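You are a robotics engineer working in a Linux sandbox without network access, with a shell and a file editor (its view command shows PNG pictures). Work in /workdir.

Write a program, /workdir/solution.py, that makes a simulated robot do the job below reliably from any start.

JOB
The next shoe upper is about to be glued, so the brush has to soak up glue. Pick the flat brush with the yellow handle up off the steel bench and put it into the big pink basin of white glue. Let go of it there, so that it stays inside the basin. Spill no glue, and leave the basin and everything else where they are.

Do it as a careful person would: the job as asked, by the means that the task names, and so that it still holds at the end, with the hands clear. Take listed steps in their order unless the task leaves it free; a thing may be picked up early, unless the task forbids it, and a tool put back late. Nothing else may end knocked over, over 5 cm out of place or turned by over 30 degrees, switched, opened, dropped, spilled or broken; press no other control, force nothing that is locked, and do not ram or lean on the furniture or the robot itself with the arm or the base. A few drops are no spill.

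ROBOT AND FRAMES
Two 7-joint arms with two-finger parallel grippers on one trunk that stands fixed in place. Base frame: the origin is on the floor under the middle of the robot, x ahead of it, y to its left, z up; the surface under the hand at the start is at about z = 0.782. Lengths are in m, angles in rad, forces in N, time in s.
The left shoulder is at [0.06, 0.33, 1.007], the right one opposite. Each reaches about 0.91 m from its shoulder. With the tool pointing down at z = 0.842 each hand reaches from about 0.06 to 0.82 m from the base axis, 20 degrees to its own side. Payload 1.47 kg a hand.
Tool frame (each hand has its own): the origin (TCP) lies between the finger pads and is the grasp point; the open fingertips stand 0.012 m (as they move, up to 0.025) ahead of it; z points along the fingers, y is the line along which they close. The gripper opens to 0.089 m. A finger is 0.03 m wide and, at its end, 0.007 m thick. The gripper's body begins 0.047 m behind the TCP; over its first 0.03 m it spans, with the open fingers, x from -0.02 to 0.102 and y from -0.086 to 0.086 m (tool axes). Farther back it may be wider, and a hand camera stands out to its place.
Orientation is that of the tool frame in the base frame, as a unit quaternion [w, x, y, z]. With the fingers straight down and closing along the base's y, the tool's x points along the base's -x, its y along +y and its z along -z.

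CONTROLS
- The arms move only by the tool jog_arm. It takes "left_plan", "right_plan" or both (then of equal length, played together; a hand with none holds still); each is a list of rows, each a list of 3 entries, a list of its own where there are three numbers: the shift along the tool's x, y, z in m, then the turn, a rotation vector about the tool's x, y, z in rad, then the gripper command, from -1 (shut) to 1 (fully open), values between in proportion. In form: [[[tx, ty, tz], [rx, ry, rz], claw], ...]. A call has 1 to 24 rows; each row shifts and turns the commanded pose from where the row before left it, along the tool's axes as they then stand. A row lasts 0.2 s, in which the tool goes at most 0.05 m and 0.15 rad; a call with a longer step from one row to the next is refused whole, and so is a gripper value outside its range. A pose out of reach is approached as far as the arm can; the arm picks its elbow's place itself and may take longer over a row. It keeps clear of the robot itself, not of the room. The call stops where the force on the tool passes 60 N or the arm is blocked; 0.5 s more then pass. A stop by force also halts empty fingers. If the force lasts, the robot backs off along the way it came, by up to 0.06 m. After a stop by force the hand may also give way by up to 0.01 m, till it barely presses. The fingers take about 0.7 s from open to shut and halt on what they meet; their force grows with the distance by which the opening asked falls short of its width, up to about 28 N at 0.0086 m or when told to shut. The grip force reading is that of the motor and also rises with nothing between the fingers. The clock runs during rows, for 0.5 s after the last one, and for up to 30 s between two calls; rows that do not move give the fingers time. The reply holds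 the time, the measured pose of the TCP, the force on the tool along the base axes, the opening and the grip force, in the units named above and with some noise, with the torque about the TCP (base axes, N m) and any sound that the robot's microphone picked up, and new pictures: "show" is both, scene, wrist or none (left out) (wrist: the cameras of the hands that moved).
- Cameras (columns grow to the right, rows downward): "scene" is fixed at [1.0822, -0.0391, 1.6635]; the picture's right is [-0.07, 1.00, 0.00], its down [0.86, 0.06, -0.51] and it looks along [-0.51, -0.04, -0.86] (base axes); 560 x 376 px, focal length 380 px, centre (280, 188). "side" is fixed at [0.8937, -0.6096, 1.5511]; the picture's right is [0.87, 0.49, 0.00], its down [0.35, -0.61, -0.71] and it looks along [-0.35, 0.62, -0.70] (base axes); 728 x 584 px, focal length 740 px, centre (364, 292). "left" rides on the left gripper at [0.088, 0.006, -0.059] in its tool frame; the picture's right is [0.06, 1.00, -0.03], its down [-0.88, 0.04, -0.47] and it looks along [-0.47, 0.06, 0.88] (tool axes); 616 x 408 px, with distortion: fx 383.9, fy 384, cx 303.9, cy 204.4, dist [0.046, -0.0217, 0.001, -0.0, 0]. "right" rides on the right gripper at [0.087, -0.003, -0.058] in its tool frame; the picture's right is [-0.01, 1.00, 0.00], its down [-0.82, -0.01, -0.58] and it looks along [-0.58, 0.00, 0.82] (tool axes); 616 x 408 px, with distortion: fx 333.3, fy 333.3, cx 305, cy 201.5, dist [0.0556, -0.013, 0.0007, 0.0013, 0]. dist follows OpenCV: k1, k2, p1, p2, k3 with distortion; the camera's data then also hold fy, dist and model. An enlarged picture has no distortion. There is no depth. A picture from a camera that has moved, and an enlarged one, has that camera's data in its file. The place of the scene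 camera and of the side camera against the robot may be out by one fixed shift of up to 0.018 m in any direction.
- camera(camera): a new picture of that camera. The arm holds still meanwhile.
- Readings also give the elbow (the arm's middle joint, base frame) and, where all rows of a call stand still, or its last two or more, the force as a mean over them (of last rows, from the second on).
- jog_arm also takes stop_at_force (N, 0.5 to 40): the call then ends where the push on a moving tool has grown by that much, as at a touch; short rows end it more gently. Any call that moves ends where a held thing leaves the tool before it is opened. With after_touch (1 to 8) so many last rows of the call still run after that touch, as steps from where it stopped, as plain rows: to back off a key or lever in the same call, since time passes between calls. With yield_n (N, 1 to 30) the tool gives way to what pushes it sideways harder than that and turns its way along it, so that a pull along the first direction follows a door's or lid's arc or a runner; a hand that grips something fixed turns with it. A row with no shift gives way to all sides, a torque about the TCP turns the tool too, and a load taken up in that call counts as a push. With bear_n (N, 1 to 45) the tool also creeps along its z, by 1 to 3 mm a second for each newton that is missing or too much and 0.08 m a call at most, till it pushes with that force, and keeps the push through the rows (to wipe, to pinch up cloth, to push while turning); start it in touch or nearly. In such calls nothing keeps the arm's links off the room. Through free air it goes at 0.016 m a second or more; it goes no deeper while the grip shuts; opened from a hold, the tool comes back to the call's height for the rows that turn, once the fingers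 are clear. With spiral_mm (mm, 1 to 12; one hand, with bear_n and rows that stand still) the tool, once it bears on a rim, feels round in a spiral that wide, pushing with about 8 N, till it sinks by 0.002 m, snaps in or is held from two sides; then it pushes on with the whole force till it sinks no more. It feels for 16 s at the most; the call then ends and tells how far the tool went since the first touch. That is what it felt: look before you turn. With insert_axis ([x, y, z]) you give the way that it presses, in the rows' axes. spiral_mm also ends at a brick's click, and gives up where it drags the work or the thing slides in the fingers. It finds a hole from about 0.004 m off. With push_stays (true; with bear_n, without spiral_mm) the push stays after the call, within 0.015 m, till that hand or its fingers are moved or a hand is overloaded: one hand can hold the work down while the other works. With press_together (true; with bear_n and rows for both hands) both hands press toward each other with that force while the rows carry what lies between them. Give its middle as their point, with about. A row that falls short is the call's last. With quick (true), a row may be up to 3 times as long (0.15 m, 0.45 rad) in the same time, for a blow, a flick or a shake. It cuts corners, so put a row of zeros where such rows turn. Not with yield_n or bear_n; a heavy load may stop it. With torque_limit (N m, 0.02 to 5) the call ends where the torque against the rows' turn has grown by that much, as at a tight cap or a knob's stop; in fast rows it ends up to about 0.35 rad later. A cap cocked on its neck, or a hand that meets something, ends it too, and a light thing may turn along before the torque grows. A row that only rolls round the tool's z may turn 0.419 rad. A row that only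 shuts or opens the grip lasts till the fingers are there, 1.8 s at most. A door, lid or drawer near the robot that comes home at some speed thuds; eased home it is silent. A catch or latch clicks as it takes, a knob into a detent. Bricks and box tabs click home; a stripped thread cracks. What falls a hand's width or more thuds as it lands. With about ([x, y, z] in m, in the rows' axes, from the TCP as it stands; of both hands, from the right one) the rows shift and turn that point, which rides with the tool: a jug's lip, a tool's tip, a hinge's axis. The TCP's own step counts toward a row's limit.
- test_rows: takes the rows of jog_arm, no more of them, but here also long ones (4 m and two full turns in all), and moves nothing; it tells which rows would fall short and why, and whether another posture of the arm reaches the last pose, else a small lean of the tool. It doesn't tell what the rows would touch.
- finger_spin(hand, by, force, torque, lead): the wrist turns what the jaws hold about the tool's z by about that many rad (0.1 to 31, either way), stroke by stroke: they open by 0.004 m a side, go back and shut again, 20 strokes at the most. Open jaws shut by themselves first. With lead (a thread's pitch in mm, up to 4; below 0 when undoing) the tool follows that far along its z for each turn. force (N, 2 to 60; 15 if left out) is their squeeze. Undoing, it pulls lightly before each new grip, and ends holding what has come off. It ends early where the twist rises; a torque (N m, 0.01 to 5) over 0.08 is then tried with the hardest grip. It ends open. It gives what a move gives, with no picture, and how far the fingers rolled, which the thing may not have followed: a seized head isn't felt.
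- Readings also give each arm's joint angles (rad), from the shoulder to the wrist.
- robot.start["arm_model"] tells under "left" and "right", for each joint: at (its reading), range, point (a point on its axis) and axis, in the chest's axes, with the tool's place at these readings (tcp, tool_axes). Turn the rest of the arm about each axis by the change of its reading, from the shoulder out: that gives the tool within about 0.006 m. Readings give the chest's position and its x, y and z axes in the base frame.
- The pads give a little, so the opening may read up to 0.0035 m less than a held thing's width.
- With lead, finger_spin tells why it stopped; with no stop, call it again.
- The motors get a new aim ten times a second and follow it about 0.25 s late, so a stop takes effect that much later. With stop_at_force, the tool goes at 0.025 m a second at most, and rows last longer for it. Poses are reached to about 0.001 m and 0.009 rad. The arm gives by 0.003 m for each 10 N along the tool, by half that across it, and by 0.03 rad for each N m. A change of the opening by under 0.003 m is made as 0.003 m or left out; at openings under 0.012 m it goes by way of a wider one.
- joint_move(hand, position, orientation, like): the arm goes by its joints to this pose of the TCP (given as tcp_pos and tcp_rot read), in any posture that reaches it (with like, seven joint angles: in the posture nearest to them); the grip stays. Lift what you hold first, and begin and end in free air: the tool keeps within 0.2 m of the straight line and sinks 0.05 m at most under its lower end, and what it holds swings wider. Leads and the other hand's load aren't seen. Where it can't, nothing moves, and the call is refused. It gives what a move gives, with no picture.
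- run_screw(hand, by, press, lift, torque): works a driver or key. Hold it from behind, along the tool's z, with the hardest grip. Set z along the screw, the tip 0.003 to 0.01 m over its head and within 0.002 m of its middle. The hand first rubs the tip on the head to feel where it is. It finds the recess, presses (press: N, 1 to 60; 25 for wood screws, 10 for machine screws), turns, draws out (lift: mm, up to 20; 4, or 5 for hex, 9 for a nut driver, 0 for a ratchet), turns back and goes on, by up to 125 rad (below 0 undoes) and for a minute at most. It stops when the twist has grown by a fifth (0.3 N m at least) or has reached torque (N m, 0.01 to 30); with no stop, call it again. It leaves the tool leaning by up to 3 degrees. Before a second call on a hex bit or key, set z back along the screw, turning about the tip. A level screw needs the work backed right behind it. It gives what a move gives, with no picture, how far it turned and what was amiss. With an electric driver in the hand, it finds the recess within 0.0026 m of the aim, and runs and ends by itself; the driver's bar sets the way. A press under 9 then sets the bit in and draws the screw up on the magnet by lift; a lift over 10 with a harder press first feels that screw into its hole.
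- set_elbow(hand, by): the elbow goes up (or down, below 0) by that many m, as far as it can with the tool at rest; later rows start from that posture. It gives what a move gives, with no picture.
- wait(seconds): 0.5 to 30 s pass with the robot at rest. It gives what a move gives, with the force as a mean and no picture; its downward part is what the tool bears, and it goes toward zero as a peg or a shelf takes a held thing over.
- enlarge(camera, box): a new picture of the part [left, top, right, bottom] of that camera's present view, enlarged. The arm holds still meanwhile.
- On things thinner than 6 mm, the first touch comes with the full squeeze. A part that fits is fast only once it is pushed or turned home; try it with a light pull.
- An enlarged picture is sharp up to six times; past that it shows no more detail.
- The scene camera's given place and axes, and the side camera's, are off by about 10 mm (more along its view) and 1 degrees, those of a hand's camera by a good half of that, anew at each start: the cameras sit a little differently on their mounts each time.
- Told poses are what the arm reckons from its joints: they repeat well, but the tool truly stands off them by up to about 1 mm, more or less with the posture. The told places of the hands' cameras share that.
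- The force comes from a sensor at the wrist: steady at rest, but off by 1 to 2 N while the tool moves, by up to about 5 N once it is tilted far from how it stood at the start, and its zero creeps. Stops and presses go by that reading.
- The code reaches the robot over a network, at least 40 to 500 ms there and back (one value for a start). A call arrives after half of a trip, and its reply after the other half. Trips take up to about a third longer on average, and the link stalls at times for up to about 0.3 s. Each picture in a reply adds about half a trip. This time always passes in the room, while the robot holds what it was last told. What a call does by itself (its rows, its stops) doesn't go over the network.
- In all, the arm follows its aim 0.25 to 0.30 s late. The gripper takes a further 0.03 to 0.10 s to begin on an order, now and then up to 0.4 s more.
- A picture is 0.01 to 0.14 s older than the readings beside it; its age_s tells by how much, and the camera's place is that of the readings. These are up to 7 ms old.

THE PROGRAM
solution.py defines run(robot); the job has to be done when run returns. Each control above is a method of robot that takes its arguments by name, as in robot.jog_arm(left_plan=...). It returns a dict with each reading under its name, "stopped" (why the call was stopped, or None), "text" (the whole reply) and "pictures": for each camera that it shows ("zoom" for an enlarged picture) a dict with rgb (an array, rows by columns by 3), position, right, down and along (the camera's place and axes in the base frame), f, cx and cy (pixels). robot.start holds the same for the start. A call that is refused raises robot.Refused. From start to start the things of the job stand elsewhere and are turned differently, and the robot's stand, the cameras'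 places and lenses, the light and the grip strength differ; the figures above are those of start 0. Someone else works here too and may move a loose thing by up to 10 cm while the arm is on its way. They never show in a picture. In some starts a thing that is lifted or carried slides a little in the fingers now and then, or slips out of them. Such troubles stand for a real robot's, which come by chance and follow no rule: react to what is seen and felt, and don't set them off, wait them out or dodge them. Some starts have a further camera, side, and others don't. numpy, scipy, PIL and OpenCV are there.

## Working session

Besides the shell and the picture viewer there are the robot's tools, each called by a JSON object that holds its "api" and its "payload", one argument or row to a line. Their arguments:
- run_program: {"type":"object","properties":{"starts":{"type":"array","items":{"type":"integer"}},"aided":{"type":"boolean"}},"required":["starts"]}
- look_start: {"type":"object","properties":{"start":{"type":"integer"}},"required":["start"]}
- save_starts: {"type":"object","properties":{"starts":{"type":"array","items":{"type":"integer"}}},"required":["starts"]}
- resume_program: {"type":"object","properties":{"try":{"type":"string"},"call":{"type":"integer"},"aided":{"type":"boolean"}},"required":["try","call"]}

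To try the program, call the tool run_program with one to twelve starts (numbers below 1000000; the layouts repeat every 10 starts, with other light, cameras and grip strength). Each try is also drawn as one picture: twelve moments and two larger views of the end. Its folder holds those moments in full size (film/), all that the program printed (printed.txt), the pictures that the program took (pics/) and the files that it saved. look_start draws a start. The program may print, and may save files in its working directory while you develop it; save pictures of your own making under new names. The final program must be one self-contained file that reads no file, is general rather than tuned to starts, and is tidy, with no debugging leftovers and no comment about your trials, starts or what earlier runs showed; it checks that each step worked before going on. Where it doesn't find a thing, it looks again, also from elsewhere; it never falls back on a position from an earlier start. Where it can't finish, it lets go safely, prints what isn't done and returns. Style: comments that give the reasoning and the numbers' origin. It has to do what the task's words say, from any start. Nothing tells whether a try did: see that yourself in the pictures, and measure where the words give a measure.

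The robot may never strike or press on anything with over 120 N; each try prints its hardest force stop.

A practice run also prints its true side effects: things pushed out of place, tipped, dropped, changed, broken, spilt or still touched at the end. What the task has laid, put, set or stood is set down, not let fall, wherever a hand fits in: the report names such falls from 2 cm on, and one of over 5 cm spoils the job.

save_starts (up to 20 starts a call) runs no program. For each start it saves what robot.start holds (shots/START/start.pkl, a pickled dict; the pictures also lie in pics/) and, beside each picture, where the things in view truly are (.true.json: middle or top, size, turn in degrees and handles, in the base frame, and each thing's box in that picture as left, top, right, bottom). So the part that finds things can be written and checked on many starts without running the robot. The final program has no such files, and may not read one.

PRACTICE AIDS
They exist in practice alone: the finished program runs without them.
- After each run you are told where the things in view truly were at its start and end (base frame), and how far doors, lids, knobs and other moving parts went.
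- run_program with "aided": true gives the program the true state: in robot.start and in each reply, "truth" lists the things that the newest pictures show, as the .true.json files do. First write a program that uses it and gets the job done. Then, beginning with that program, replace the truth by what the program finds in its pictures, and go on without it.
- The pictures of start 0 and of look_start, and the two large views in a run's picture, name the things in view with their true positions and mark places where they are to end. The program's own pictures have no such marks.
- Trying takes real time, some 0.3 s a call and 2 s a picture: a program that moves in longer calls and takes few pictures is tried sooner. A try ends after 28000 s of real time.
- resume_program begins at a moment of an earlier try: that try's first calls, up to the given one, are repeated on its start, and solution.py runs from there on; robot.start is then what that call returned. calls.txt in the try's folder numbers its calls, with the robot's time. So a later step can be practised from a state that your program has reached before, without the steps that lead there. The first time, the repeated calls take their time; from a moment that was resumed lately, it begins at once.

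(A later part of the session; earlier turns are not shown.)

{"api": "run_program", "payload": {
  "starts": [100,101,102,103,104,105,106,107,108,109],
  "aided": true
}}

```text
start 100: the program ran to its end; ended at 98 s after 63 calls; force stops 0; side effects: none; picture: runs/010_start100/film.png
truly, at the start (base frame, m): glue brush middle [0.506, -0.178, 0.787], turned 139.0 degrees; pink glue basin middle [0.832, -0.035, 0.839], turned -89.0 degrees; open upper on the side table middle [0.468, 0.352, 0.802]
truly, at the end (base frame, m): glue brush middle [0.836, -0.052, 0.831], turned 41.0 degrees; pink glue basin middle [0.832, -0.035, 0.839], turned -89.0 degrees; open upper on the side table middle [0.468, 0.352, 0.802]; upper on the side table middle [0.583, 0.627, 0.825]; upper on the side table middle [0.443, 0.75, 0.827]
972855871741 [ 0.8245 -0.0341  0.782 ]
  45 jog_arm 72.4 [0.5448, -0.1425, 0.8225] [-2.0, 0.8, 0.0] 0.0229 [0.143, 0.424, 0.258, 2.611, 0.11, -0.757, -0.155] 
      truth [('glue brus', [0.602, -0.122, 0.8], 19.0, 0), ('pink glue', [0.832, -0.035, 0.839], -89.0, 0)]
  46 jog_arm 74.3 [0.5441, -0.1434, 0.9502] [-2.0, 0.5, 0.2] 0.0229 [0.072, -0.058, 0.271, 2.648, -0.094, -0.325, 0.082] 
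      truth [('glue brus', [0.601, -0.123, 0.928], 19.0, 0), ('pink glue', [0.832, -0.035, 0.839], -89.0, 0)]
      truth [('glue brus', [0.601, -0.122, 0.928], 19.0, 0), ('pink glue', [0.832, -0.035, 0.839], -89.0, 0)]
SHIFT [array([ 0., -0.,  0.]), array([-0.0001,  0.0001,  0.    ])]
HELD [-0.0348  0.     -0.0064] [0.6428 0.     0.766 ] (array([-0.0372, -0.0057, -0.0009]), array([0.6277, 0.0387, 0.7775])) (array([-0.0351, -0.0068, -0.0045]), array([0.618 , 0.0372, 0.7853]))
DIP 0.022480174473221343 [ 0.7718 -0.0544  0.8787] 28.710673083822957
  51 jog_arm 78.8 [0.7716, -0.0541, 0.9094] [-1.2, 0.5, 0.5] 0.0229 [0.506, 0.766, -0.192, 1.307, 0.215, 0.578, -0.12] 
      truth [('glue brus', [0.817, -0.038, 0.867], 19.0, 21), ('pink glue', [0.832, -0.035, 0.839], -89.0, 0)]
  52 jog_arm 81.0 [0.7713, -0.0535, 0.8785] [-1.3, 0.5, 0.3] 0.0229 [0.496, 0.806, -0.173, 1.326, 0.225, 0.524, -0.129] 
      truth [('glue brus', [0.817, -0.037, 0.836], 19.0, 21), ('pink glue', [0.832, -0.035, 0.839], -89.0, 0)]
  53 jog_arm 82.5 [0.7713, -0.0535, 0.8787] [-1.2, 0.5, 0.3] 0.0375 [0.496, 0.806, -0.175, 1.326, 0.225, 0.524, -0.129] 
      truth [('glue brus', [0.836, -0.052, 0.831], 41.0, 0), ('pink glue', [0.832, -0.035, 0.839], -89.0, 0)]
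  54 wait 84.1 [0.7713, -0.0535, 0.8788] [-1.2, 0.4, 0.3] 0.0375 [0.496, 0.806, -0.175, 1.326, 0.225, 0.524, -0.129] 
  55 jog_arm 88.4 [0.5438, -0.1434, 0.9497] [-1.9, 0.7, 0.1] 0.0375 [0.037, -0.051, 0.311, 2.656, -0.077, -0.356, 0.066] 
  56 jog_arm 89.4 [0.5446, -0.1435, 0.9924] [-2.3, 1.0, 0.2] 0.0375 [0.236, -0.166, 0.045, 2.608, -0.379, -0.201, 0.318] 
  57 jog_arm 91.3 [0.5443, -0.1427, 0.9918] [-1.8, 0.7, 0.3] 0.0883 [0.232, -0.164, 0.051, 2.608, -0.375, -0.202, 0.316] 
  60 joint_move 94.6 [0.7555, -0.0602, 1.1783] [-1.7, 0.5, 0.4] 0.0883 [0.337, 0.503, 0.052, 1.061, -0.037, 0.88, 0.023] 
AREA [np.float64(37.72), np.float64(33.160000000000004), np.float64(26.36), np.float64(15.88)]
  62 joint_move 97.3 [0.4775, -0.1631, 1.1307] [-1.6, 0.8, 0.1] 0.0883 [0.374, -0.586, 0.007, 2.407, -0.002, 0.623, 0.01] 
Done: the brush lies in the basin's glue.

start 101: the program ran to its end; ended at 65 s after 40 calls; force stops 0; side effects: none; picture: runs/010_start101/film.png
truly, at the start (base frame, m): glue brush middle [0.541, -0.003, 0.78], turned 23.0 degrees; pink glue basin middle [0.887, -0.073, 0.831], turned -91.0 degrees; open upper on the side table middle [0.539, 0.329, 0.795]
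truly, at the end (base frame, m): glue brush middle [0.88, -0.079, 0.824], turned 28.0 degrees; pink glue basin middle [0.887, -0.073, 0.831], turned -91.0 degrees; open upper on the side table middle [0.539, 0.329, 0.795]; upper on the side table middle [0.664, 0.599, 0.818]; upper on the side table middle [0.53, 0.727, 0.819]
.0, 1), ('pink glue', [0.887, -0.073, 0.831], -91.0, 0)]
  23 jog_arm 40.2 [0.5976, -0.1599, 0.9421] [-0.9, 0.4, 1.4] 0.023 [0.414, 0.098, -0.115, 2.494, -0.031, -0.325, 0.04] 
      truth [('glue brus', [0.654, -0.143, 0.92], 17.0, 1), ('pink glue', [0.887, -0.073, 0.831], -91.0, 0)]
      truth [('glue brus', [0.654, -0.144, 0.92], 17.0, 1), ('pink glue', [0.887, -0.073, 0.831], -91.0, 0)]
      truth [('glue brus', [0.654, -0.143, 0.92], 17.0, 1), ('pink glue', [0.887, -0.073, 0.831], -91.0, 0)]
SHIFT [array([0.    , 0.0002, 0.    ]), array([-0.0001, -0.0001,  0.    ])]
HELD [-0.0346 -0.     -0.0076] [0.6428 0.     0.766 ] (array([-0.038 , -0.0009, -0.0044]), array([0.6186, 0.0024, 0.7857])) (array([-0.0386, -0.0003, -0.0037]), array([0.6262, 0.0069, 0.7796]))
DIP 0.023807828118878823 [ 0.8272 -0.0885  0.8747] 27.442829200249033
  28 jog_arm 45.2 [0.8281, -0.0884, 0.905] [-0.5, 0.2, 0.8] 0.023 [0.26, 0.998, 0.093, 0.892, -0.105, 0.777, 0.038] 
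      truth [('glue brus', [0.871, -0.076, 0.862], 17.0, 23), ('pink glue', [0.887, -0.073, 0.831], -91.0, 0)]
  29 jog_arm 47.4 [0.8268, -0.0888, 0.8741] [-0.6, 0.4, 0.8] 0.023 [0.26, 1.016, 0.089, 0.948, -0.108, 0.702, 0.044] 
      truth [('glue brus', [0.87, -0.076, 0.831], 17.0, 23), ('pink glue', [0.887, -0.073, 0.831], -91.0, 0)]
  30 jog_arm 49.0 [0.8268, -0.0887, 0.8743] [-0.6, 0.3, 0.8] 0.0381 [0.264, 1.016, 0.084, 0.948, -0.108, 0.702, 0.054] 
      truth [('glue brus', [0.88, -0.079, 0.823], 28.0, 0), ('pink glue', [0.887, -0.073, 0.831], -91.0, 0)]
  31 wait 50.7 [0.8268, -0.0887, 0.8743] [-0.5, 0.3, 0.7] 0.0381 [0.264, 1.016, 0.084, 0.948, -0.108, 0.702, 0.054] 
      truth [('glue brus', [0.88, -0.079, 0.824], 28.0, 0), ('pink glue', [0.887, -0.073, 0.831], -91.0, 0)]
  32 jog_arm 55.0 [0.5991, -0.1619, 0.9411] [-1.1, 0.7, 1.7] 0.0381 [0.318, 0.098, -0.044, 2.484, -0.112, -0.304, 0.091] 
  33 jog_arm 56.5 [0.5513, -0.1762, 0.9854] [-0.9, 0.6, 1.9] 0.0381 [0.339, -0.173, -0.075, 2.627, -0.164, -0.175, 0.127] 
  34 jog_arm 58.3 [0.551, -0.1765, 0.9851] [-1.0, 0.5, 1.7] 0.089 [0.342, -0.173, -0.079, 2.628, -0.166, -0.176, 0.127] 
  37 joint_move 61.8 [0.7772, -0.1357, 1.1604] [-0.8, 0.6, 1.2] 0.089 [0.264, 0.468, 0.002, 1.168, 0.0, 0.805, -0.007] 
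AREA [np.float64(36.800000000000004), np.float64(32.84), np.float64(27.52), np.float64(17.28)]
  39 joint_move 64.7 [0.4697, -0.208, 1.1052] [-0.8, 0.8, 1.3] 0.089 [0.269, -0.665, 0.016, 2.525, 0.035, 0.585, -0.042] 
Done: the brush lies in the basin's glue.

start 102: the program ran to its end; ended at 200 s after 133 calls; force stops 0; side effects: none; picture: runs/010_start102/film.png
truly, at the start (base frame, m): glue brush middle [0.652, -0.27, 0.789], turned -78.0 degrees; pink glue basin middle [0.861, -0.127, 0.84], turned -93.0 degrees
truly, at the end (base frame, m): glue brush middle [0.867, -0.146, 0.832], turned 25.0 degrees; pink glue basin middle [0.861, -0.127, 0.84], turned -93.0 degrees
057
  117 jog_arm 185.3 [0.5633, -0.2177, 0.8118] [1.4, -0.8, -1.4] 0.0237 [0.449, 0.469, -0.298, 2.609, -0.199, -0.81, 0.192] 
      truth [('glue brus', [0.62, -0.197, 0.789], 20.0, 0), ('pink glue', [0.861, -0.127, 0.84], -93.0, 0)]
TOOK Brush(end=array([ 0.5351, -0.2249,  0.7899]), yaw=np.float64(0.25863869098884473)) 0.7838736234363175 [ 0.8608 -0.1378  0.7839]
  119 jog_arm 187.2 [0.5689, -0.2077, 0.8241] [1.3, -0.7, -1.3] 0.0229 [0.503, 0.429, -0.302, 2.601, -0.122, -0.754, 0.171] 
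      truth [('glue brus', [0.628, -0.191, 0.801], 15.0, 1), ('pink glue', [0.861, -0.127, 0.84], -93.0, 0)]
  120 jog_arm 189.0 [0.5681, -0.2087, 0.9514] [1.4, -0.3, -1.4] 0.0229 [0.574, -0.051, -0.314, 2.634, 0.096, -0.318, -0.094] 
      truth [('glue brus', [0.629, -0.192, 0.927], 14.0, 2), ('pink glue', [0.861, -0.127, 0.84], -93.0, 0)]
      truth [('glue brus', [0.629, -0.193, 0.927], 14.0, 2), ('pink glue', [0.861, -0.127, 0.84], -93.0, 0)]
SHIFT [array([0.0004, 0.0004, 0.    ]), array([ 0.    , -0.0001,  0.    ])]
HELD [-0.0355 -0.     -0.0082] [0.6428 0.     0.766 ] (array([-0.0346,  0.0094, -0.0052]), array([ 0.6069, -0.0766,  0.7911])) (array([-0.0327,  0.0068, -0.0078]), array([0.6031, 0.0046, 0.7977]))
DIP 0.023382887521743227 [ 0.8071 -0.1507  0.8803] 28.41143094292763
  125 jog_arm 192.4 [0.7611, -0.162, 0.9518] [1.2, -0.5, -1.4] 0.0 [0.204, 0.503, -0.007, 1.854, -0.274, -0.101, 0.255] stopped in row 10 (right hand): the held thing left the tool; the commanded pose is now the measured one stopped in row 10 (right hand):the held thing left the tool; the commanded pose is now the measured one
      truth [('glue brus', [0.864, -0.131, 0.832], 23.0, 1), ('pink glue', [0.861, -0.127, 0.84], -93.0, 0)]
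Setback: the brush slipped out of the fingers
  126 jog_arm 193.4 [0.7615, -0.1619, 0.9937] [1.5, -0.8, -1.4] 0.0 [0.152, 0.431, 0.061, 1.831, -0.262, -0.003, 0.229] 
      truth [('glue brus', [0.867, -0.146, 0.832], 25.0, 0), ('pink glue', [0.861, -0.127, 0.84], -93.0, 0)]
  127 jog_arm 195.3 [0.7614, -0.1621, 0.9939] [1.4, -0.7, -1.2] 0.0889 [0.152, 0.431, 0.061, 1.831, -0.262, -0.005, 0.229] 
  130 joint_move 197.6 [0.7476, -0.1545, 1.1725] [1.1, -0.5, -1.1] 0.0889 [0.236, 0.33, 0.017, 1.333, -0.007, 0.78, 0.002] 
AREA [np.float64(40.52), np.float64(36.52), np.float64(31.44), np.float64(20.32)]
  132 joint_move 200.2 [0.452, -0.2351, 1.1263] [1.3, -0.8, -1.0] 0.0889 [0.222, -0.764, 0.012, 2.527, 0.019, 0.679, -0.01] 
Done: the brush lies in the basin's glue.

start 103: the program ran to its end; ended at 110 s after 63 calls; force stops 0; side effects: none; picture: runs/010_start103/film.png
truly, at the start (base frame, m): glue brush middle [0.557, -0.215, 0.78], turned 138.0 degrees; pink glue basin middle [0.842, -0.127, 0.832], turned -92.0 degrees; open upper on the side table middle [0.501, 0.28, 0.795]
truly, at the end (base frame, m): glue brush middle [0.838, -0.141, 0.824], turned 21.0 degrees; pink glue basin middle [0.842, -0.127, 0.832], turned -92.0 degrees; upper on the side table middle [0.631, 0.548, 0.818]; upper on the side table middle [0.499, 0.679, 0.82]; open upper on the side table middle [0.501, 0.28, 0.795]
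42, -0.127, 0.832], -92.0, 0)]
TOOK Brush(end=array([ 0.5033, -0.2046,  0.7812]), yaw=np.float64(0.21711254709410932)) 0.7751501025484483 [ 0.8373 -0.1214  0.7752]
  45 jog_arm 82.0 [0.5475, -0.1999, 0.8149] [0.5, 2.1, 0.7] 0.0227 [0.038, 0.44, 0.258, 2.655, 0.117, -0.82, -0.15] 
      truth [('glue brus', [0.609, -0.186, 0.793], 12.0, 0), ('pink glue', [0.842, -0.127, 0.832], -92.0, 0)]
  46 jog_arm 84.0 [0.5484, -0.1995, 0.9433] [0.2, 1.9, 0.5] 0.0227 [-0.017, -0.075, 0.269, 2.698, -0.037, -0.358, 0.049] 
      truth [('glue brus', [0.61, -0.185, 0.921], 12.0, 0), ('pink glue', [0.842, -0.127, 0.832], -92.0, 0)]
SHIFT [array([0.    , 0.0001, 0.    ]), array([-0.    , -0.0002,  0.    ])]
HELD [-0.0351  0.     -0.0075] [0.6428 0.     0.766 ] (array([-0.0292, -0.0057, -0.0063]), array([0.5757, 0.0532, 0.8159])) (array([-0.0325, -0.0061, -0.0064]), array([0.6192, 0.0533, 0.7834]))
DIP 0.027321620568059993 [ 0.7833 -0.1359  0.8745] 24.90650701425708
  51 jog_arm 89.5 [0.7832, -0.135, 0.9044] [0.9, 1.1, 0.3] 0.0227 [0.356, 0.749, -0.133, 1.307, 0.138, 0.66, -0.079] 
      truth [('glue brus', [0.829, -0.124, 0.858], 12.0, 25), ('pink glue', [0.842, -0.127, 0.832], -92.0, 0)]
  52 jog_arm 91.5 [0.7831, -0.1351, 0.8751] [0.7, 1.2, 0.7] 0.0227 [0.353, 0.782, -0.124, 1.339, 0.143, 0.593, -0.084] 
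      truth [('glue brus', [0.829, -0.124, 0.828], 12.0, 25), ('pink glue', [0.842, -0.127, 0.832], -92.0, 0)]
  53 jog_arm 93.2 [0.783, -0.1353, 0.8749] [0.5, 1.3, 0.4] 0.0381 [0.354, 0.784, -0.126, 1.339, 0.143, 0.593, -0.079] 
      truth [('glue brus', [0.838, -0.141, 0.824], 21.0, 0), ('pink glue', [0.842, -0.127, 0.832], -92.0, 0)]
  54 wait 95.0 [0.783, -0.1353, 0.8749] [0.5, 1.3, 0.3] 0.0381 [0.354, 0.784, -0.126, 1.339, 0.143, 0.593, -0.079] 
  55 jog_arm 99.4 [0.5471, -0.1999, 0.944] [0.5, 2.1, 0.5] 0.0381 [0.075, -0.101, 0.136, 2.672, -0.194, -0.255, 0.166] 
  56 jog_arm 100.6 [0.5479, -0.1993, 0.9842] [0.5, 2.1, 0.7] 0.0381 [0.323, -0.211, -0.122, 2.628, -0.291, -0.099, 0.234] 
  57 jog_arm 102.5 [0.5478, -0.1996, 0.9849] [0.4, 2.0, 0.5] 0.0888 [0.325, -0.213, -0.124, 2.628, -0.29, -0.096, 0.232] 
  60 joint_move 106.3 [0.786, -0.1843, 1.1723] [0.6, 1.7, 0.7] 0.0888 [0.183, 0.468, 0.014, 1.131, 0.017, 0.845, -0.031] 
AREA [np.float64(41.0), np.float64(38.28), np.float64(33.92), np.float64(24.8)]
  62 joint_move 109.4 [0.4731, -0.2356, 1.1174] [0.4, 1.6, 0.6] 0.0888 [0.236, -0.681, -0.017, 2.501, 0.028, 0.625, -0.061] 
Done: the brush lies in the basin's glue.

start 104: the program ran to its end; ended at 107 s after 63 calls; force stops 0; side effects: none; picture: runs/010_start104/film.png
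truly, at the start (base frame, m): glue brush middle [0.605, -0.329, 0.788], turned 28.0 degrees; pink glue basin middle [0.81, -0.106, 0.84], turned -92.0 degrees
truly, at the end (base frame, m): glue brush middle [0.802, -0.107, 0.832], turned 31.0 degrees; pink glue basin middle [0.81, -0.106, 0.84], turned -92.0 degrees; upper on the side table middle [0.596, 0.569, 0.826]; upper on the side table middle [0.463, 0.698, 0.828]; open upper on the side table middle [0.467, 0.3, 0.803]
nk glue', [0.81, -0.106, 0.84], -92.0, 0)]
TOOK Brush(end=array([ 0.4865, -0.1953,  0.7896]), yaw=np.float64(0.2793612697460537)) 0.7835972855871741 [ 0.8117 -0.1024  0.7836]
  45 jog_arm 79.1 [0.524, -0.1894, 0.8236] [0.2, 0.2, 0.0] 0.0232 [0.22, 0.367, 0.08, 2.73, 0.026, -0.831, -0.038] 
      truth [('glue brus', [0.581, -0.174, 0.801], 14.0, 0), ('pink glue', [0.81, -0.106, 0.84], -92.0, 0)]
  46 jog_arm 81.2 [0.5247, -0.1901, 0.9522] [-0.2, 0.1, 0.3] 0.0232 [0.213, -0.168, 0.054, 2.761, -0.087, -0.33, 0.073] 
      truth [('glue brus', [0.581, -0.175, 0.929], 14.0, 0), ('pink glue', [0.81, -0.106, 0.84], -92.0, 0)]
SHIFT [array([-0.0001,  0.0002,  0.    ]), array([ 0.0001, -0.0001,  0.    ])]
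HELD [-0.0363 -0.     -0.0082] [0.6428 0.     0.766 ] (array([-0.0367, -0.0072, -0.0051]), array([0.64  , 0.0536, 0.7665])) (array([-0.0388, -0.0075, -0.0055]), array([0.6733, 0.0528, 0.7375]))
DIP 0.026957359023992922 [ 0.7584 -0.1185  0.8822] 25.467113846622453
  51 jog_arm 86.7 [0.7587, -0.1178, 0.9119] [0.3, 0.3, 0.1] 0.0232 [0.297, 0.658, -0.005, 1.436, 0.014, 0.604, -0.009] 
      truth [('glue brus', [0.801, -0.106, 0.867], 14.0, 25), ('pink glue', [0.81, -0.106, 0.84], -92.0, 0)]
  52 jog_arm 88.8 [0.7583, -0.1187, 0.8821] [0.1, 0.3, 0.2] 0.0232 [0.302, 0.691, -0.01, 1.471, 0.005, 0.532, -0.005] 
      truth [('glue brus', [0.8, -0.108, 0.837], 13.0, 24), ('pink glue', [0.81, -0.106, 0.84], -92.0, 0)]
  53 jog_arm 90.4 [0.7582, -0.1188, 0.8821] [0.0, 0.2, 0.3] 0.0381 [0.302, 0.691, -0.01, 1.471, 0.005, 0.534, -0.005] 
      truth [('glue brus', [0.802, -0.107, 0.832], 31.0, 0), ('pink glue', [0.81, -0.106, 0.84], -92.0, 0)]
  54 wait 92.2 [0.7582, -0.1188, 0.8821] [0.1, 0.4, 0.2] 0.0381 [0.302, 0.691, -0.01, 1.471, 0.005, 0.534, -0.005] 
  55 jog_arm 96.6 [0.5244, -0.1885, 0.9519] [0.3, -0.1, 0.2] 0.0381 [0.257, -0.185, 0.017, 2.737, -0.086, -0.239, 0.072] 
  56 jog_arm 97.8 [0.5253, -0.189, 0.994] [0.3, 0.0, 0.6] 0.0381 [0.319, -0.304, -0.047, 2.693, -0.099, -0.073, 0.077] 
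  57 jog_arm 99.6 [0.5253, -0.1888, 0.994] [0.1, 0.1, 0.4] 0.0883 [0.319, -0.304, -0.047, 2.693, -0.099, -0.075, 0.077] 
  60 joint_move 103.2 [0.7445, -0.1781, 1.1678] [-0.1, 0.3, 0.2] 0.0883 [0.209, 0.293, 0.005, 1.4, 0.028, 0.75, -0.054] 
AREA [np.float64(40.2), np.float64(36.68), np.float64(32.72), np.float64(24.36)]
  62 joint_move 106.3 [0.4289, -0.2434, 1.1215] [0.1, 0.1, 0.0] 0.0883 [0.244, -0.86, -0.028, 2.585, 0.042, 0.723, -0.096] 
Done: the brush lies in the basin's glue.

start 105: the program ran to its end; ended at 155 s after 84 calls; force stops 0; side effects: none; picture: runs/010_start105/film.png
truly, at the start (base frame, m): glue brush middle [0.531, -0.153, 0.794], turned 169.0 degrees; pink glue basin middle [0.841, -0.087, 0.846], turned -90.0 degrees
truly, at the end (base frame, m): glue brush middle [0.831, -0.09, 0.838], turned 2.0 degrees; pink glue basin middle [0.841, -0.087, 0.846], turned -90.0 degrees; upper on the side table middle [0.604, 0.58, 0.832]; open upper on the side table middle [0.484, 0.307, 0.809]; upper on the side table middle [0.467, 0.705, 0.834]
92  0.7901]
  66 jog_arm 125.1 [0.5576, -0.1771, 0.8298] [-0.7, 0.9, -0.2] 0.0231 [0.471, 0.393, -0.197, 2.616, -0.084, -0.738, 0.112] 
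      truth [('glue brus', [0.61, -0.159, 0.805], 19.0, 1), ('pink glue', [0.841, -0.087, 0.846], -90.0, 0)]
  67 jog_arm 127.2 [0.5576, -0.1766, 0.959] [-0.8, 0.9, -0.3] 0.0231 [0.508, -0.079, -0.182, 2.635, 0.108, -0.291, -0.096] 
      truth [('glue brus', [0.61, -0.159, 0.935], 19.0, 1), ('pink glue', [0.841, -0.087, 0.846], -90.0, 0)]
      truth [('glue brus', [0.611, -0.159, 0.934], 19.0, 1), ('pink glue', [0.841, -0.087, 0.846], -90.0, 0)]
SHIFT [array([ 0.    , -0.0001,  0.    ]), array([-0.0001, -0.0001,  0.    ])]
HELD [-0.0356  0.     -0.0082] [0.6428 0.     0.766 ] (array([-0.0384,  0.0049, -0.0018]), array([ 0.6135, -0.034 ,  0.789 ])) (array([-0.047 ,  0.0056,  0.0013]), array([ 0.7105, -0.0422,  0.7025]))
DIP 0.02727823376218911 [ 0.7942 -0.1046  0.8895] 22.57197211194158
  72 jog_arm 133.2 [0.7935, -0.1059, 0.9185] [-0.4, 0.4, -0.5] 0.0231 [0.115, 0.873, 0.319, 1.061, -0.316, 0.857, 0.141] 
      truth [('glue brus', [0.83, -0.093, 0.871], 20.0, 28), ('pink glue', [0.841, -0.087, 0.846], -90.0, 0)]
  73 jog_arm 135.3 [0.7945, -0.1045, 0.8896] [-0.3, 0.2, -0.1] 0.0231 [0.119, 0.901, 0.307, 1.094, -0.325, 0.794, 0.154] 
      truth [('glue brus', [0.831, -0.091, 0.842], 19.0, 28), ('pink glue', [0.841, -0.087, 0.846], -90.0, 0)]
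  74 jog_arm 137.0 [0.7946, -0.1041, 0.8901] [-0.4, 0.4, 0.0] 0.038 [0.119, 0.897, 0.307, 1.101, -0.325, 0.785, 0.155] 
      truth [('glue brus', [0.831, -0.09, 0.838], 2.0, 0), ('pink glue', [0.841, -0.087, 0.846], -90.0, 0)]
  75 wait 138.9 [0.7946, -0.1041, 0.8901] [-0.3, 0.3, -0.1] 0.038 [0.119, 0.897, 0.307, 1.101, -0.325, 0.785, 0.155] 
  76 jog_arm 143.4 [0.5572, -0.1768, 0.9588] [-0.4, 0.9, 0.0] 0.038 [-0.086, -0.115, 0.473, 2.539, 0.511, -0.045, -0.412] 
  77 jog_arm 144.7 [0.5571, -0.1777, 1.0001] [-0.6, 0.4, -0.4] 0.038 [-0.141, -0.223, 0.492, 2.499, 0.45, 0.106, -0.346] 
  78 jog_arm 146.6 [0.5574, -0.1776, 1.0002] [-0.5, 0.6, -0.2] 0.0889 [-0.14, -0.222, 0.49, 2.498, 0.45, 0.105, -0.346] 
  81 joint_move 150.8 [0.7775, -0.0646, 1.1725] [-0.4, 0.6, -0.1] 0.0889 [0.356, 0.602, 0.005, 0.922, -0.031, 0.918, 0.042] 
AREA [np.float64(38.44), np.float64(35.68), np.float64(31.560000000000002), np.float64(21.64)]
  83 joint_move 154.2 [0.4677, -0.1849, 1.1326] [-0.7, 0.6, -0.2] 0.0889 [0.325, -0.651, 0.024, 2.443, -0.033, 0.648, 0.068] 
Done: the brush lies in the basin's glue.

start 106: the program ran to its end; ended at 165 s after 99 calls; force stops 0; side effects: none; picture: runs/010_start106/film.png
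truly, at the start (base frame, m): glue brush middle [0.63, -0.196, 0.781], turned 102.0 degrees; pink glue basin middle [0.856, -0.056, 0.832], turned -90.0 degrees
truly, at the end (base frame, m): glue brush middle [0.848, -0.064, 0.825], turned 4.0 degrees; pink glue basin middle [0.856, -0.056, 0.832], turned -90.0 degrees; open upper on the side table middle [0.498, 0.337, 0.795]
066 [ 0.857  -0.0573  0.7759]
  81 jog_arm 137.7 [0.5735, -0.1546, 0.8158] [0.9, -0.5, -0.5] 0.0232 [0.276, 0.471, 0.061, 2.529, 0.024, -0.731, -0.035] 
      truth [('glue brus', [0.627, -0.136, 0.793], 19.0, 0), ('pink glue', [0.856, -0.056, 0.832], -90.0, 0)]
  82 jog_arm 139.7 [0.573, -0.1546, 0.9437] [0.8, -0.2, -0.3] 0.0232 [0.251, 0.031, 0.077, 2.569, -0.002, -0.332, 0.003] 
      truth [('glue brus', [0.627, -0.136, 0.921], 19.0, 0), ('pink glue', [0.856, -0.056, 0.832], -90.0, 0)]
SHIFT [array([0.0003, 0.0005, 0.    ]), array([-0.0002, -0.0004,  0.    ])]
HELD [-0.0344  0.     -0.0072] [0.6428 0.     0.766 ] (array([-0.0403,  0.0004, -0.0001]), array([0.6403, 0.0004, 0.7681])) (array([-0.0393,  0.0005,  0.    ]), array([0.6336, 0.0021, 0.7737]))
DIP 0.023434000019066516 [ 0.8027 -0.0758  0.8751] 28.498876712153052
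  87 jog_arm 145.4 [0.8027, -0.076, 0.9055] [0.7, 0.2, -0.6] 0.0232 [0.358, 0.862, -0.047, 1.136, 0.056, 0.646, -0.026] 
      truth [('glue brus', [0.845, -0.061, 0.864], 19.0, 22), ('pink glue', [0.856, -0.056, 0.832], -90.0, 0)]
  88 jog_arm 147.6 [0.8028, -0.0759, 0.8751] [0.6, -0.1, -0.2] 0.0232 [0.358, 0.897, -0.044, 1.164, 0.058, 0.581, -0.028] 
      truth [('glue brus', [0.845, -0.061, 0.833], 19.0, 22), ('pink glue', [0.856, -0.056, 0.832], -90.0, 0)]
  89 jog_arm 149.2 [0.8027, -0.076, 0.8752] [0.5, -0.1, 0.0] 0.0379 [0.363, 0.894, -0.049, 1.175, 0.052, 0.571, -0.024] 
      truth [('glue brus', [0.848, -0.064, 0.824], 4.0, 0), ('pink glue', [0.856, -0.056, 0.832], -90.0, 0)]
  90 wait 151.0 [0.8027, -0.076, 0.8751] [0.6, -0.1, 0.0] 0.0379 [0.363, 0.894, -0.049, 1.175, 0.052, 0.571, -0.024] 
      truth [('glue brus', [0.848, -0.064, 0.825], 4.0, 0), ('pink glue', [0.856, -0.056, 0.832], -90.0, 0)]
  91 jog_arm 155.4 [0.5728, -0.1546, 0.9446] [0.9, -0.2, -0.4] 0.0379 [0.246, 0.03, 0.084, 2.571, 0.005, -0.335, -0.007] 
  92 jog_arm 156.6 [0.5733, -0.1551, 0.9865] [0.8, 0.2, -0.4] 0.0379 [0.293, -0.082, 0.016, 2.541, -0.089, -0.194, 0.075] 
  93 jog_arm 158.3 [0.5734, -0.1551, 0.9859] [0.8, -0.3, -0.3] 0.0888 [0.293, -0.08, 0.016, 2.541, -0.089, -0.195, 0.075] 
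  96 joint_move 161.6 [0.7577, -0.124, 1.1594] [0.9, -0.2, -0.5] 0.0888 [0.265, 0.307, 0.023, 1.517, 0.031, 0.445, -0.051] 
AREA [np.float64(39.44), np.float64(35.04), np.float64(30.12), np.float64(22.72)]
  98 joint_move 164.3 [0.5169, -0.1966, 1.1221] [0.7, -0.1, -0.3] 0.0888 [0.297, -0.489, -0.017, 2.363, 0.044, 0.565, -0.08] 
Done: the brush lies in the basin's glue.

start 107: the program ran to its end; ended at 122 s after 86 calls; force stops 0; side effects: none; picture: runs/010_start107/film.png
truly, at the start (base frame, m): glue brush middle [0.633, -0.046, 0.79], turned 106.0 degrees; pink glue basin middle [0.87, 0.005, 0.841], turned -83.0 degrees
truly, at the end (base frame, m): glue brush middle [0.866, 0.003, 0.833], turned 23.0 degrees; pink glue basin middle [0.87, 0.005, 0.841], turned -83.0 degrees; open upper on the side table middle [0.471, 0.357, 0.804]; upper on the side table middle [0.559, 0.641, 0.827]
1881)) 0.7844383949843067 [0.8727 0.0049 0.7844]
  68 jog_arm 99.7 [0.5952, -0.109, 0.8246] [0.7, -0.5, -0.2] 0.0231 [0.225, 0.504, 0.204, 2.407, 0.122, -0.639, -0.166] 
      truth [('glue brus', [0.649, -0.087, 0.802], 23.0, 0), ('pink glue', [0.87, 0.005, 0.841], -83.0, 0)]
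  69 jog_arm 101.5 [0.5953, -0.1091, 0.9529] [0.7, -0.9, 0.0] 0.0231 [0.223, 0.112, 0.208, 2.429, 0.166, -0.272, -0.154] 
      truth [('glue brus', [0.648, -0.087, 0.93], 23.0, 0), ('pink glue', [0.87, 0.005, 0.841], -83.0, 0)]
      truth [('glue brus', [0.648, -0.087, 0.929], 23.0, 0), ('pink glue', [0.87, 0.005, 0.841], -83.0, 0)]
SHIFT [array([-0.    ,  0.0001,  0.    ]), array([ 0.0002, -0.0003,  0.    ])]
HELD [-0.0344 -0.     -0.007 ] [0.6428 0.     0.766 ] (array([-0.0381, -0.0004, -0.0016]), array([0.6353, 0.0012, 0.7723])) (array([-0.0424, -0.0008, -0.001 ]), array([ 0.6793, -0.0018,  0.7338]))
DIP 0.02350149837610199 [ 0.8216 -0.0161  0.8813] 28.651455504756733
  74 jog_arm 105.9 [0.8214, -0.0167, 0.9102] [0.5, -0.5, -0.5] 0.0231 [0.435, 1.131, -0.127, 0.649, 0.14, 0.867, -0.045] 
      truth [('glue brus', [0.863, 0.001, 0.868], 23.0, 22), ('pink glue', [0.87, 0.005, 0.841], -83.0, 0)]
  75 jog_arm 107.8 [0.8221, -0.0151, 0.8821] [0.1, -0.3, 0.0] 0.0231 [0.438, 1.147, -0.124, 0.7, 0.141, 0.796, -0.049] 
      truth [('glue brus', [0.864, 0.002, 0.84], 23.0, 21), ('pink glue', [0.87, 0.005, 0.841], -83.0, 0)]
  76 jog_arm 109.2 [0.8221, -0.0152, 0.8821] [0.5, -0.2, 0.0] 0.038 [0.438, 1.147, -0.124, 0.702, 0.141, 0.796, -0.049] 
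      truth [('glue brus', [0.866, 0.003, 0.833], 23.0, 0), ('pink glue', [0.87, 0.005, 0.841], -83.0, 0)]
  77 wait 110.8 [0.8221, -0.0152, 0.882] [0.3, -0.3, 0.1] 0.038 [0.438, 1.147, -0.124, 0.702, 0.141, 0.796, -0.049] 
  78 jog_arm 115.0 [0.5956, -0.1099, 0.9536] [0.4, -0.8, 0.1] 0.038 [0.403, 0.093, 0.038, 2.393, 0.264, -0.161, -0.23] 
  79 jog_arm 116.1 [0.5966, -0.1098, 0.9943] [0.5, -0.5, -0.1] 0.038 [0.517, 0.003, -0.129, 2.363, -0.01, -0.035, 0.007] 
  80 jog_arm 117.7 [0.5964, -0.1094, 0.9942] [0.5, -0.7, 0.0] 0.0888 [0.517, 0.003, -0.127, 2.363, -0.007, -0.035, 0.003] 
  83 joint_move 120.0 [0.7414, -0.0668, 1.1589] [0.7, -0.5, 0.3] 0.0888 [0.36, 0.319, 0.007, 1.497, 0.059, 0.454, -0.077] 
AREA [np.float64(36.08), np.float64(30.88), np.float64(25.36), np.float64(14.24)]
  85 joint_move 122.0 [0.5312, -0.1628, 1.1325] [0.6, -0.6, 0.0] 0.0888 [0.339, -0.405, -0.007, 2.267, 0.061, 0.581, -0.099] 
Done: the brush lies in the basin's glue.

start 108: the program ran to its end; ended at 112 s after 64 calls; force stops 0; side effects: none; picture: runs/010_start108/film.png
truly, at the start (base frame, m): glue brush middle [0.549, 0.021, 0.784], turned -80.0 degrees; pink glue basin middle [0.896, 0.004, 0.836], turned -84.0 degrees; open upper on the side table middle [0.498, 0.356, 0.799]
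truly, at the end (base frame, m): glue brush middle [0.893, 0.002, 0.828], turned 20.0 degrees; pink glue basin middle [0.896, 0.004, 0.836], turned -84.0 degrees; open upper on the side table middle [0.498, 0.356, 0.799]; upper on the side table middle [0.587, 0.641, 0.822]
0.0232 [0.438, 0.553, -0.07, 2.307, -0.04, -0.585, 0.065] 
      truth [('glue brus', [0.671, -0.087, 0.796], 20.0, 1), ('pink glue', [0.896, 0.004, 0.836], -84.0, 0)]
  47 jog_arm 85.7 [0.6216, -0.1058, 0.9467] [1.3, 0.2, 0.1] 0.0232 [0.433, 0.19, -0.065, 2.337, -0.051, -0.251, 0.056] 
      truth [('glue brus', [0.671, -0.088, 0.923], 20.0, 1), ('pink glue', [0.896, 0.004, 0.836], -84.0, 0)]
      truth [('glue brus', [0.671, -0.087, 0.923], 20.0, 1), ('pink glue', [0.896, 0.004, 0.836], -84.0, 0)]
SHIFT [array([-0.0001, -0.0002,  0.    ]), array([ 0.    , -0.0001,  0.    ])]
HELD [-0.0345 -0.     -0.0069] [0.6428 0.     0.766 ] (array([-0.0427, -0.003 , -0.0002]), array([0.6695, 0.0286, 0.7423])) (array([-0.0498, -0.0031,  0.0029]), array([0.7486, 0.0294, 0.6624]))
DIP 0.01318224718473266 [ 0.8478 -0.015   0.8714] 37.54417813073987
  52 jog_arm 91.8 [0.8477, -0.0146, 0.9017] [1.4, 0.0, -0.2] 0.0232 [0.358, 1.133, 0.054, 0.759, -0.068, 0.59, 0.024] 
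      truth [('glue brus', [0.892, 0.002, 0.867], 20.0, 12), ('pink glue', [0.896, 0.004, 0.836], -84.0, 0)]
  53 jog_arm 94.0 [0.8482, -0.0152, 0.8717] [1.2, 0.1, 0.7] 0.0232 [0.358, 1.182, 0.052, 0.75, -0.07, 0.56, 0.024] 
      truth [('glue brus', [0.892, 0.001, 0.837], 20.0, 13), ('pink glue', [0.896, 0.004, 0.836], -84.0, 0)]
  54 jog_arm 95.7 [0.8482, -0.0151, 0.8714] [1.3, 0.0, 0.7] 0.0379 [0.358, 1.182, 0.052, 0.75, -0.07, 0.56, 0.024] 
      truth [('glue brus', [0.893, 0.002, 0.827], 20.0, 0), ('pink glue', [0.896, 0.004, 0.836], -84.0, 0)]
  55 wait 97.6 [0.8482, -0.0151, 0.8714] [1.4, -0.1, 0.7] 0.0379 [0.358, 1.182, 0.052, 0.75, -0.07, 0.56, 0.024] 
      truth [('glue brus', [0.893, 0.002, 0.828], 20.0, 0), ('pink glue', [0.896, 0.004, 0.836], -84.0, 0)]
  56 jog_arm 102.1 [0.62, -0.1054, 0.946] [1.3, -0.2, 0.3] 0.0379 [0.325, 0.168, 0.044, 2.285, -0.087, -0.072, 0.075] 
  57 jog_arm 103.4 [0.6214, -0.1055, 0.9893] [1.3, 0.3, 0.5] 0.0379 [0.272, 0.086, 0.105, 2.243, -0.031, 0.054, 0.026] 
  58 jog_arm 105.3 [0.6213, -0.1054, 0.9889] [1.4, 0.2, 0.5] 0.0888 [0.274, 0.086, 0.103, 2.243, -0.035, 0.052, 0.028] 
  61 joint_move 108.8 [0.7851, -0.032, 1.1561] [1.6, 0.0, 0.5] 0.0888 [0.382, 0.543, 0.01, 1.175, -0.007, 0.557, 0.003] 
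AREA [np.float64(36.160000000000004), np.float64(30.76), np.float64(24.32), np.float64(12.040000000000001)]
  63 joint_move 111.6 [0.5568, -0.1317, 1.1222] [1.5, 0.1, 0.6] 0.0888 [0.367, -0.281, 0.012, 2.192, 0.017, 0.529, -0.014] 
Done: the brush lies in the basin's glue.

start 109: the program ran to its end; ended at 97 s after 64 calls; force stops 0; side effects: none; picture: runs/010_start109/film.png
truly, at the start (base frame, m): glue brush middle [0.599, 0.044, 0.794], turned -64.0 degrees; pink glue basin middle [0.827, -0.012, 0.846], turned -89.0 degrees
truly, at the end (base frame, m): glue brush middle [0.818, -0.018, 0.838], turned 17.0 degrees; pink glue basin middle [0.827, -0.012, 0.846], turned -89.0 degrees; open upper on the side table middle [0.461, 0.373, 0.809]
, -89.0, 0)]
TOOK Brush(end=array([ 0.5152, -0.1372,  0.7956]), yaw=np.float64(0.36273556724433753)) 0.7895736234363175 [ 0.8266 -0.0128  0.7896]
  46 jog_arm 73.0 [0.5494, -0.1282, 0.8294] [2.2, -1.3, -0.3] 0.0228 [0.136, 0.414, 0.29, 2.585, 0.117, -0.721, -0.173] 
      truth [('glue brus', [0.604, -0.106, 0.806], 22.0, 0), ('pink glue', [0.827, -0.012, 0.846], -89.0, 0)]
  47 jog_arm 74.9 [0.5491, -0.1289, 0.9586] [2.1, -1.2, -0.3] 0.0228 [0.047, -0.052, 0.3, 2.606, -0.169, -0.288, 0.143] 
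      truth [('glue brus', [0.604, -0.107, 0.935], 22.0, 0), ('pink glue', [0.827, -0.012, 0.846], -89.0, 0)]
SHIFT [array([0.0002, 0.0003, 0.    ]), array([ 0.    , -0.0003,  0.    ])]
HELD [-0.0355  0.     -0.0072] [0.6428 0.     0.766 ] (array([-0.0366, -0.0028, -0.0046]), array([0.6383, 0.0214, 0.7695])) (array([-0.0392, -0.0032, -0.0035]), array([0.6642, 0.0184, 0.7473]))
DIP 0.027236972093953496 [ 0.7737 -0.0347  0.8906] 26.051556516376877
  52 jog_arm 79.4 [0.7739, -0.0338, 0.9205] [1.3, -0.8, -0.2] 0.0228 [0.574, 0.84, -0.293, 1.141, 0.298, 0.735, -0.145] 
      truth [('glue brus', [0.816, -0.018, 0.875], 21.0, 24), ('pink glue', [0.827, -0.012, 0.846], -89.0, 0)]
  53 jog_arm 81.2 [0.7735, -0.0343, 0.8909] [1.5, -0.7, -0.1] 0.0228 [0.567, 0.867, -0.274, 1.175, 0.309, 0.679, -0.157] 
      truth [('glue brus', [0.815, -0.018, 0.846], 22.0, 24), ('pink glue', [0.827, -0.012, 0.846], -89.0, 0)]
  54 jog_arm 82.9 [0.7736, -0.0347, 0.8908] [1.5, -0.6, 0.0] 0.0379 [0.565, 0.867, -0.274, 1.175, 0.309, 0.679, -0.157] 
      truth [('glue brus', [0.818, -0.018, 0.838], 17.0, 0), ('pink glue', [0.827, -0.012, 0.846], -89.0, 0)]
  55 wait 84.5 [0.7736, -0.0347, 0.8908] [1.5, -0.8, 0.0] 0.0379 [0.565, 0.867, -0.274, 1.175, 0.309, 0.679, -0.157] 
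  56 jog_arm 88.8 [0.5487, -0.1281, 0.9591] [2.4, -1.2, -0.1] 0.0379 [0.18, -0.065, 0.187, 2.59, -0.106, -0.225, 0.094] 
  57 jog_arm 89.8 [0.5493, -0.1278, 0.9993] [2.1, -1.2, -0.2] 0.0379 [0.468, -0.164, -0.11, 2.546, -0.178, -0.077, 0.147] 
  58 jog_arm 91.5 [0.5493, -0.1277, 0.9992] [2.1, -1.1, -0.2] 0.0888 [0.468, -0.162, -0.11, 2.546, -0.178, -0.077, 0.147] 
  61 joint_move 94.4 [0.738, -0.0674, 1.1718] [1.8, -1.2, -0.3] 0.0888 [0.361, 0.405, 0.007, 1.229, 0.014, 0.81, -0.028] 
AREA [np.float64(37.56), np.float64(33.28), np.float64(26.68), np.float64(15.64)]
  63 joint_move 96.9 [0.4768, -0.1745, 1.1317] [1.9, -1.0, -0.4] 0.0888 [0.347, -0.606, 0.002, 2.417, 0.045, 0.628, -0.068] 
Done: the brush lies in the basin's glue.
```

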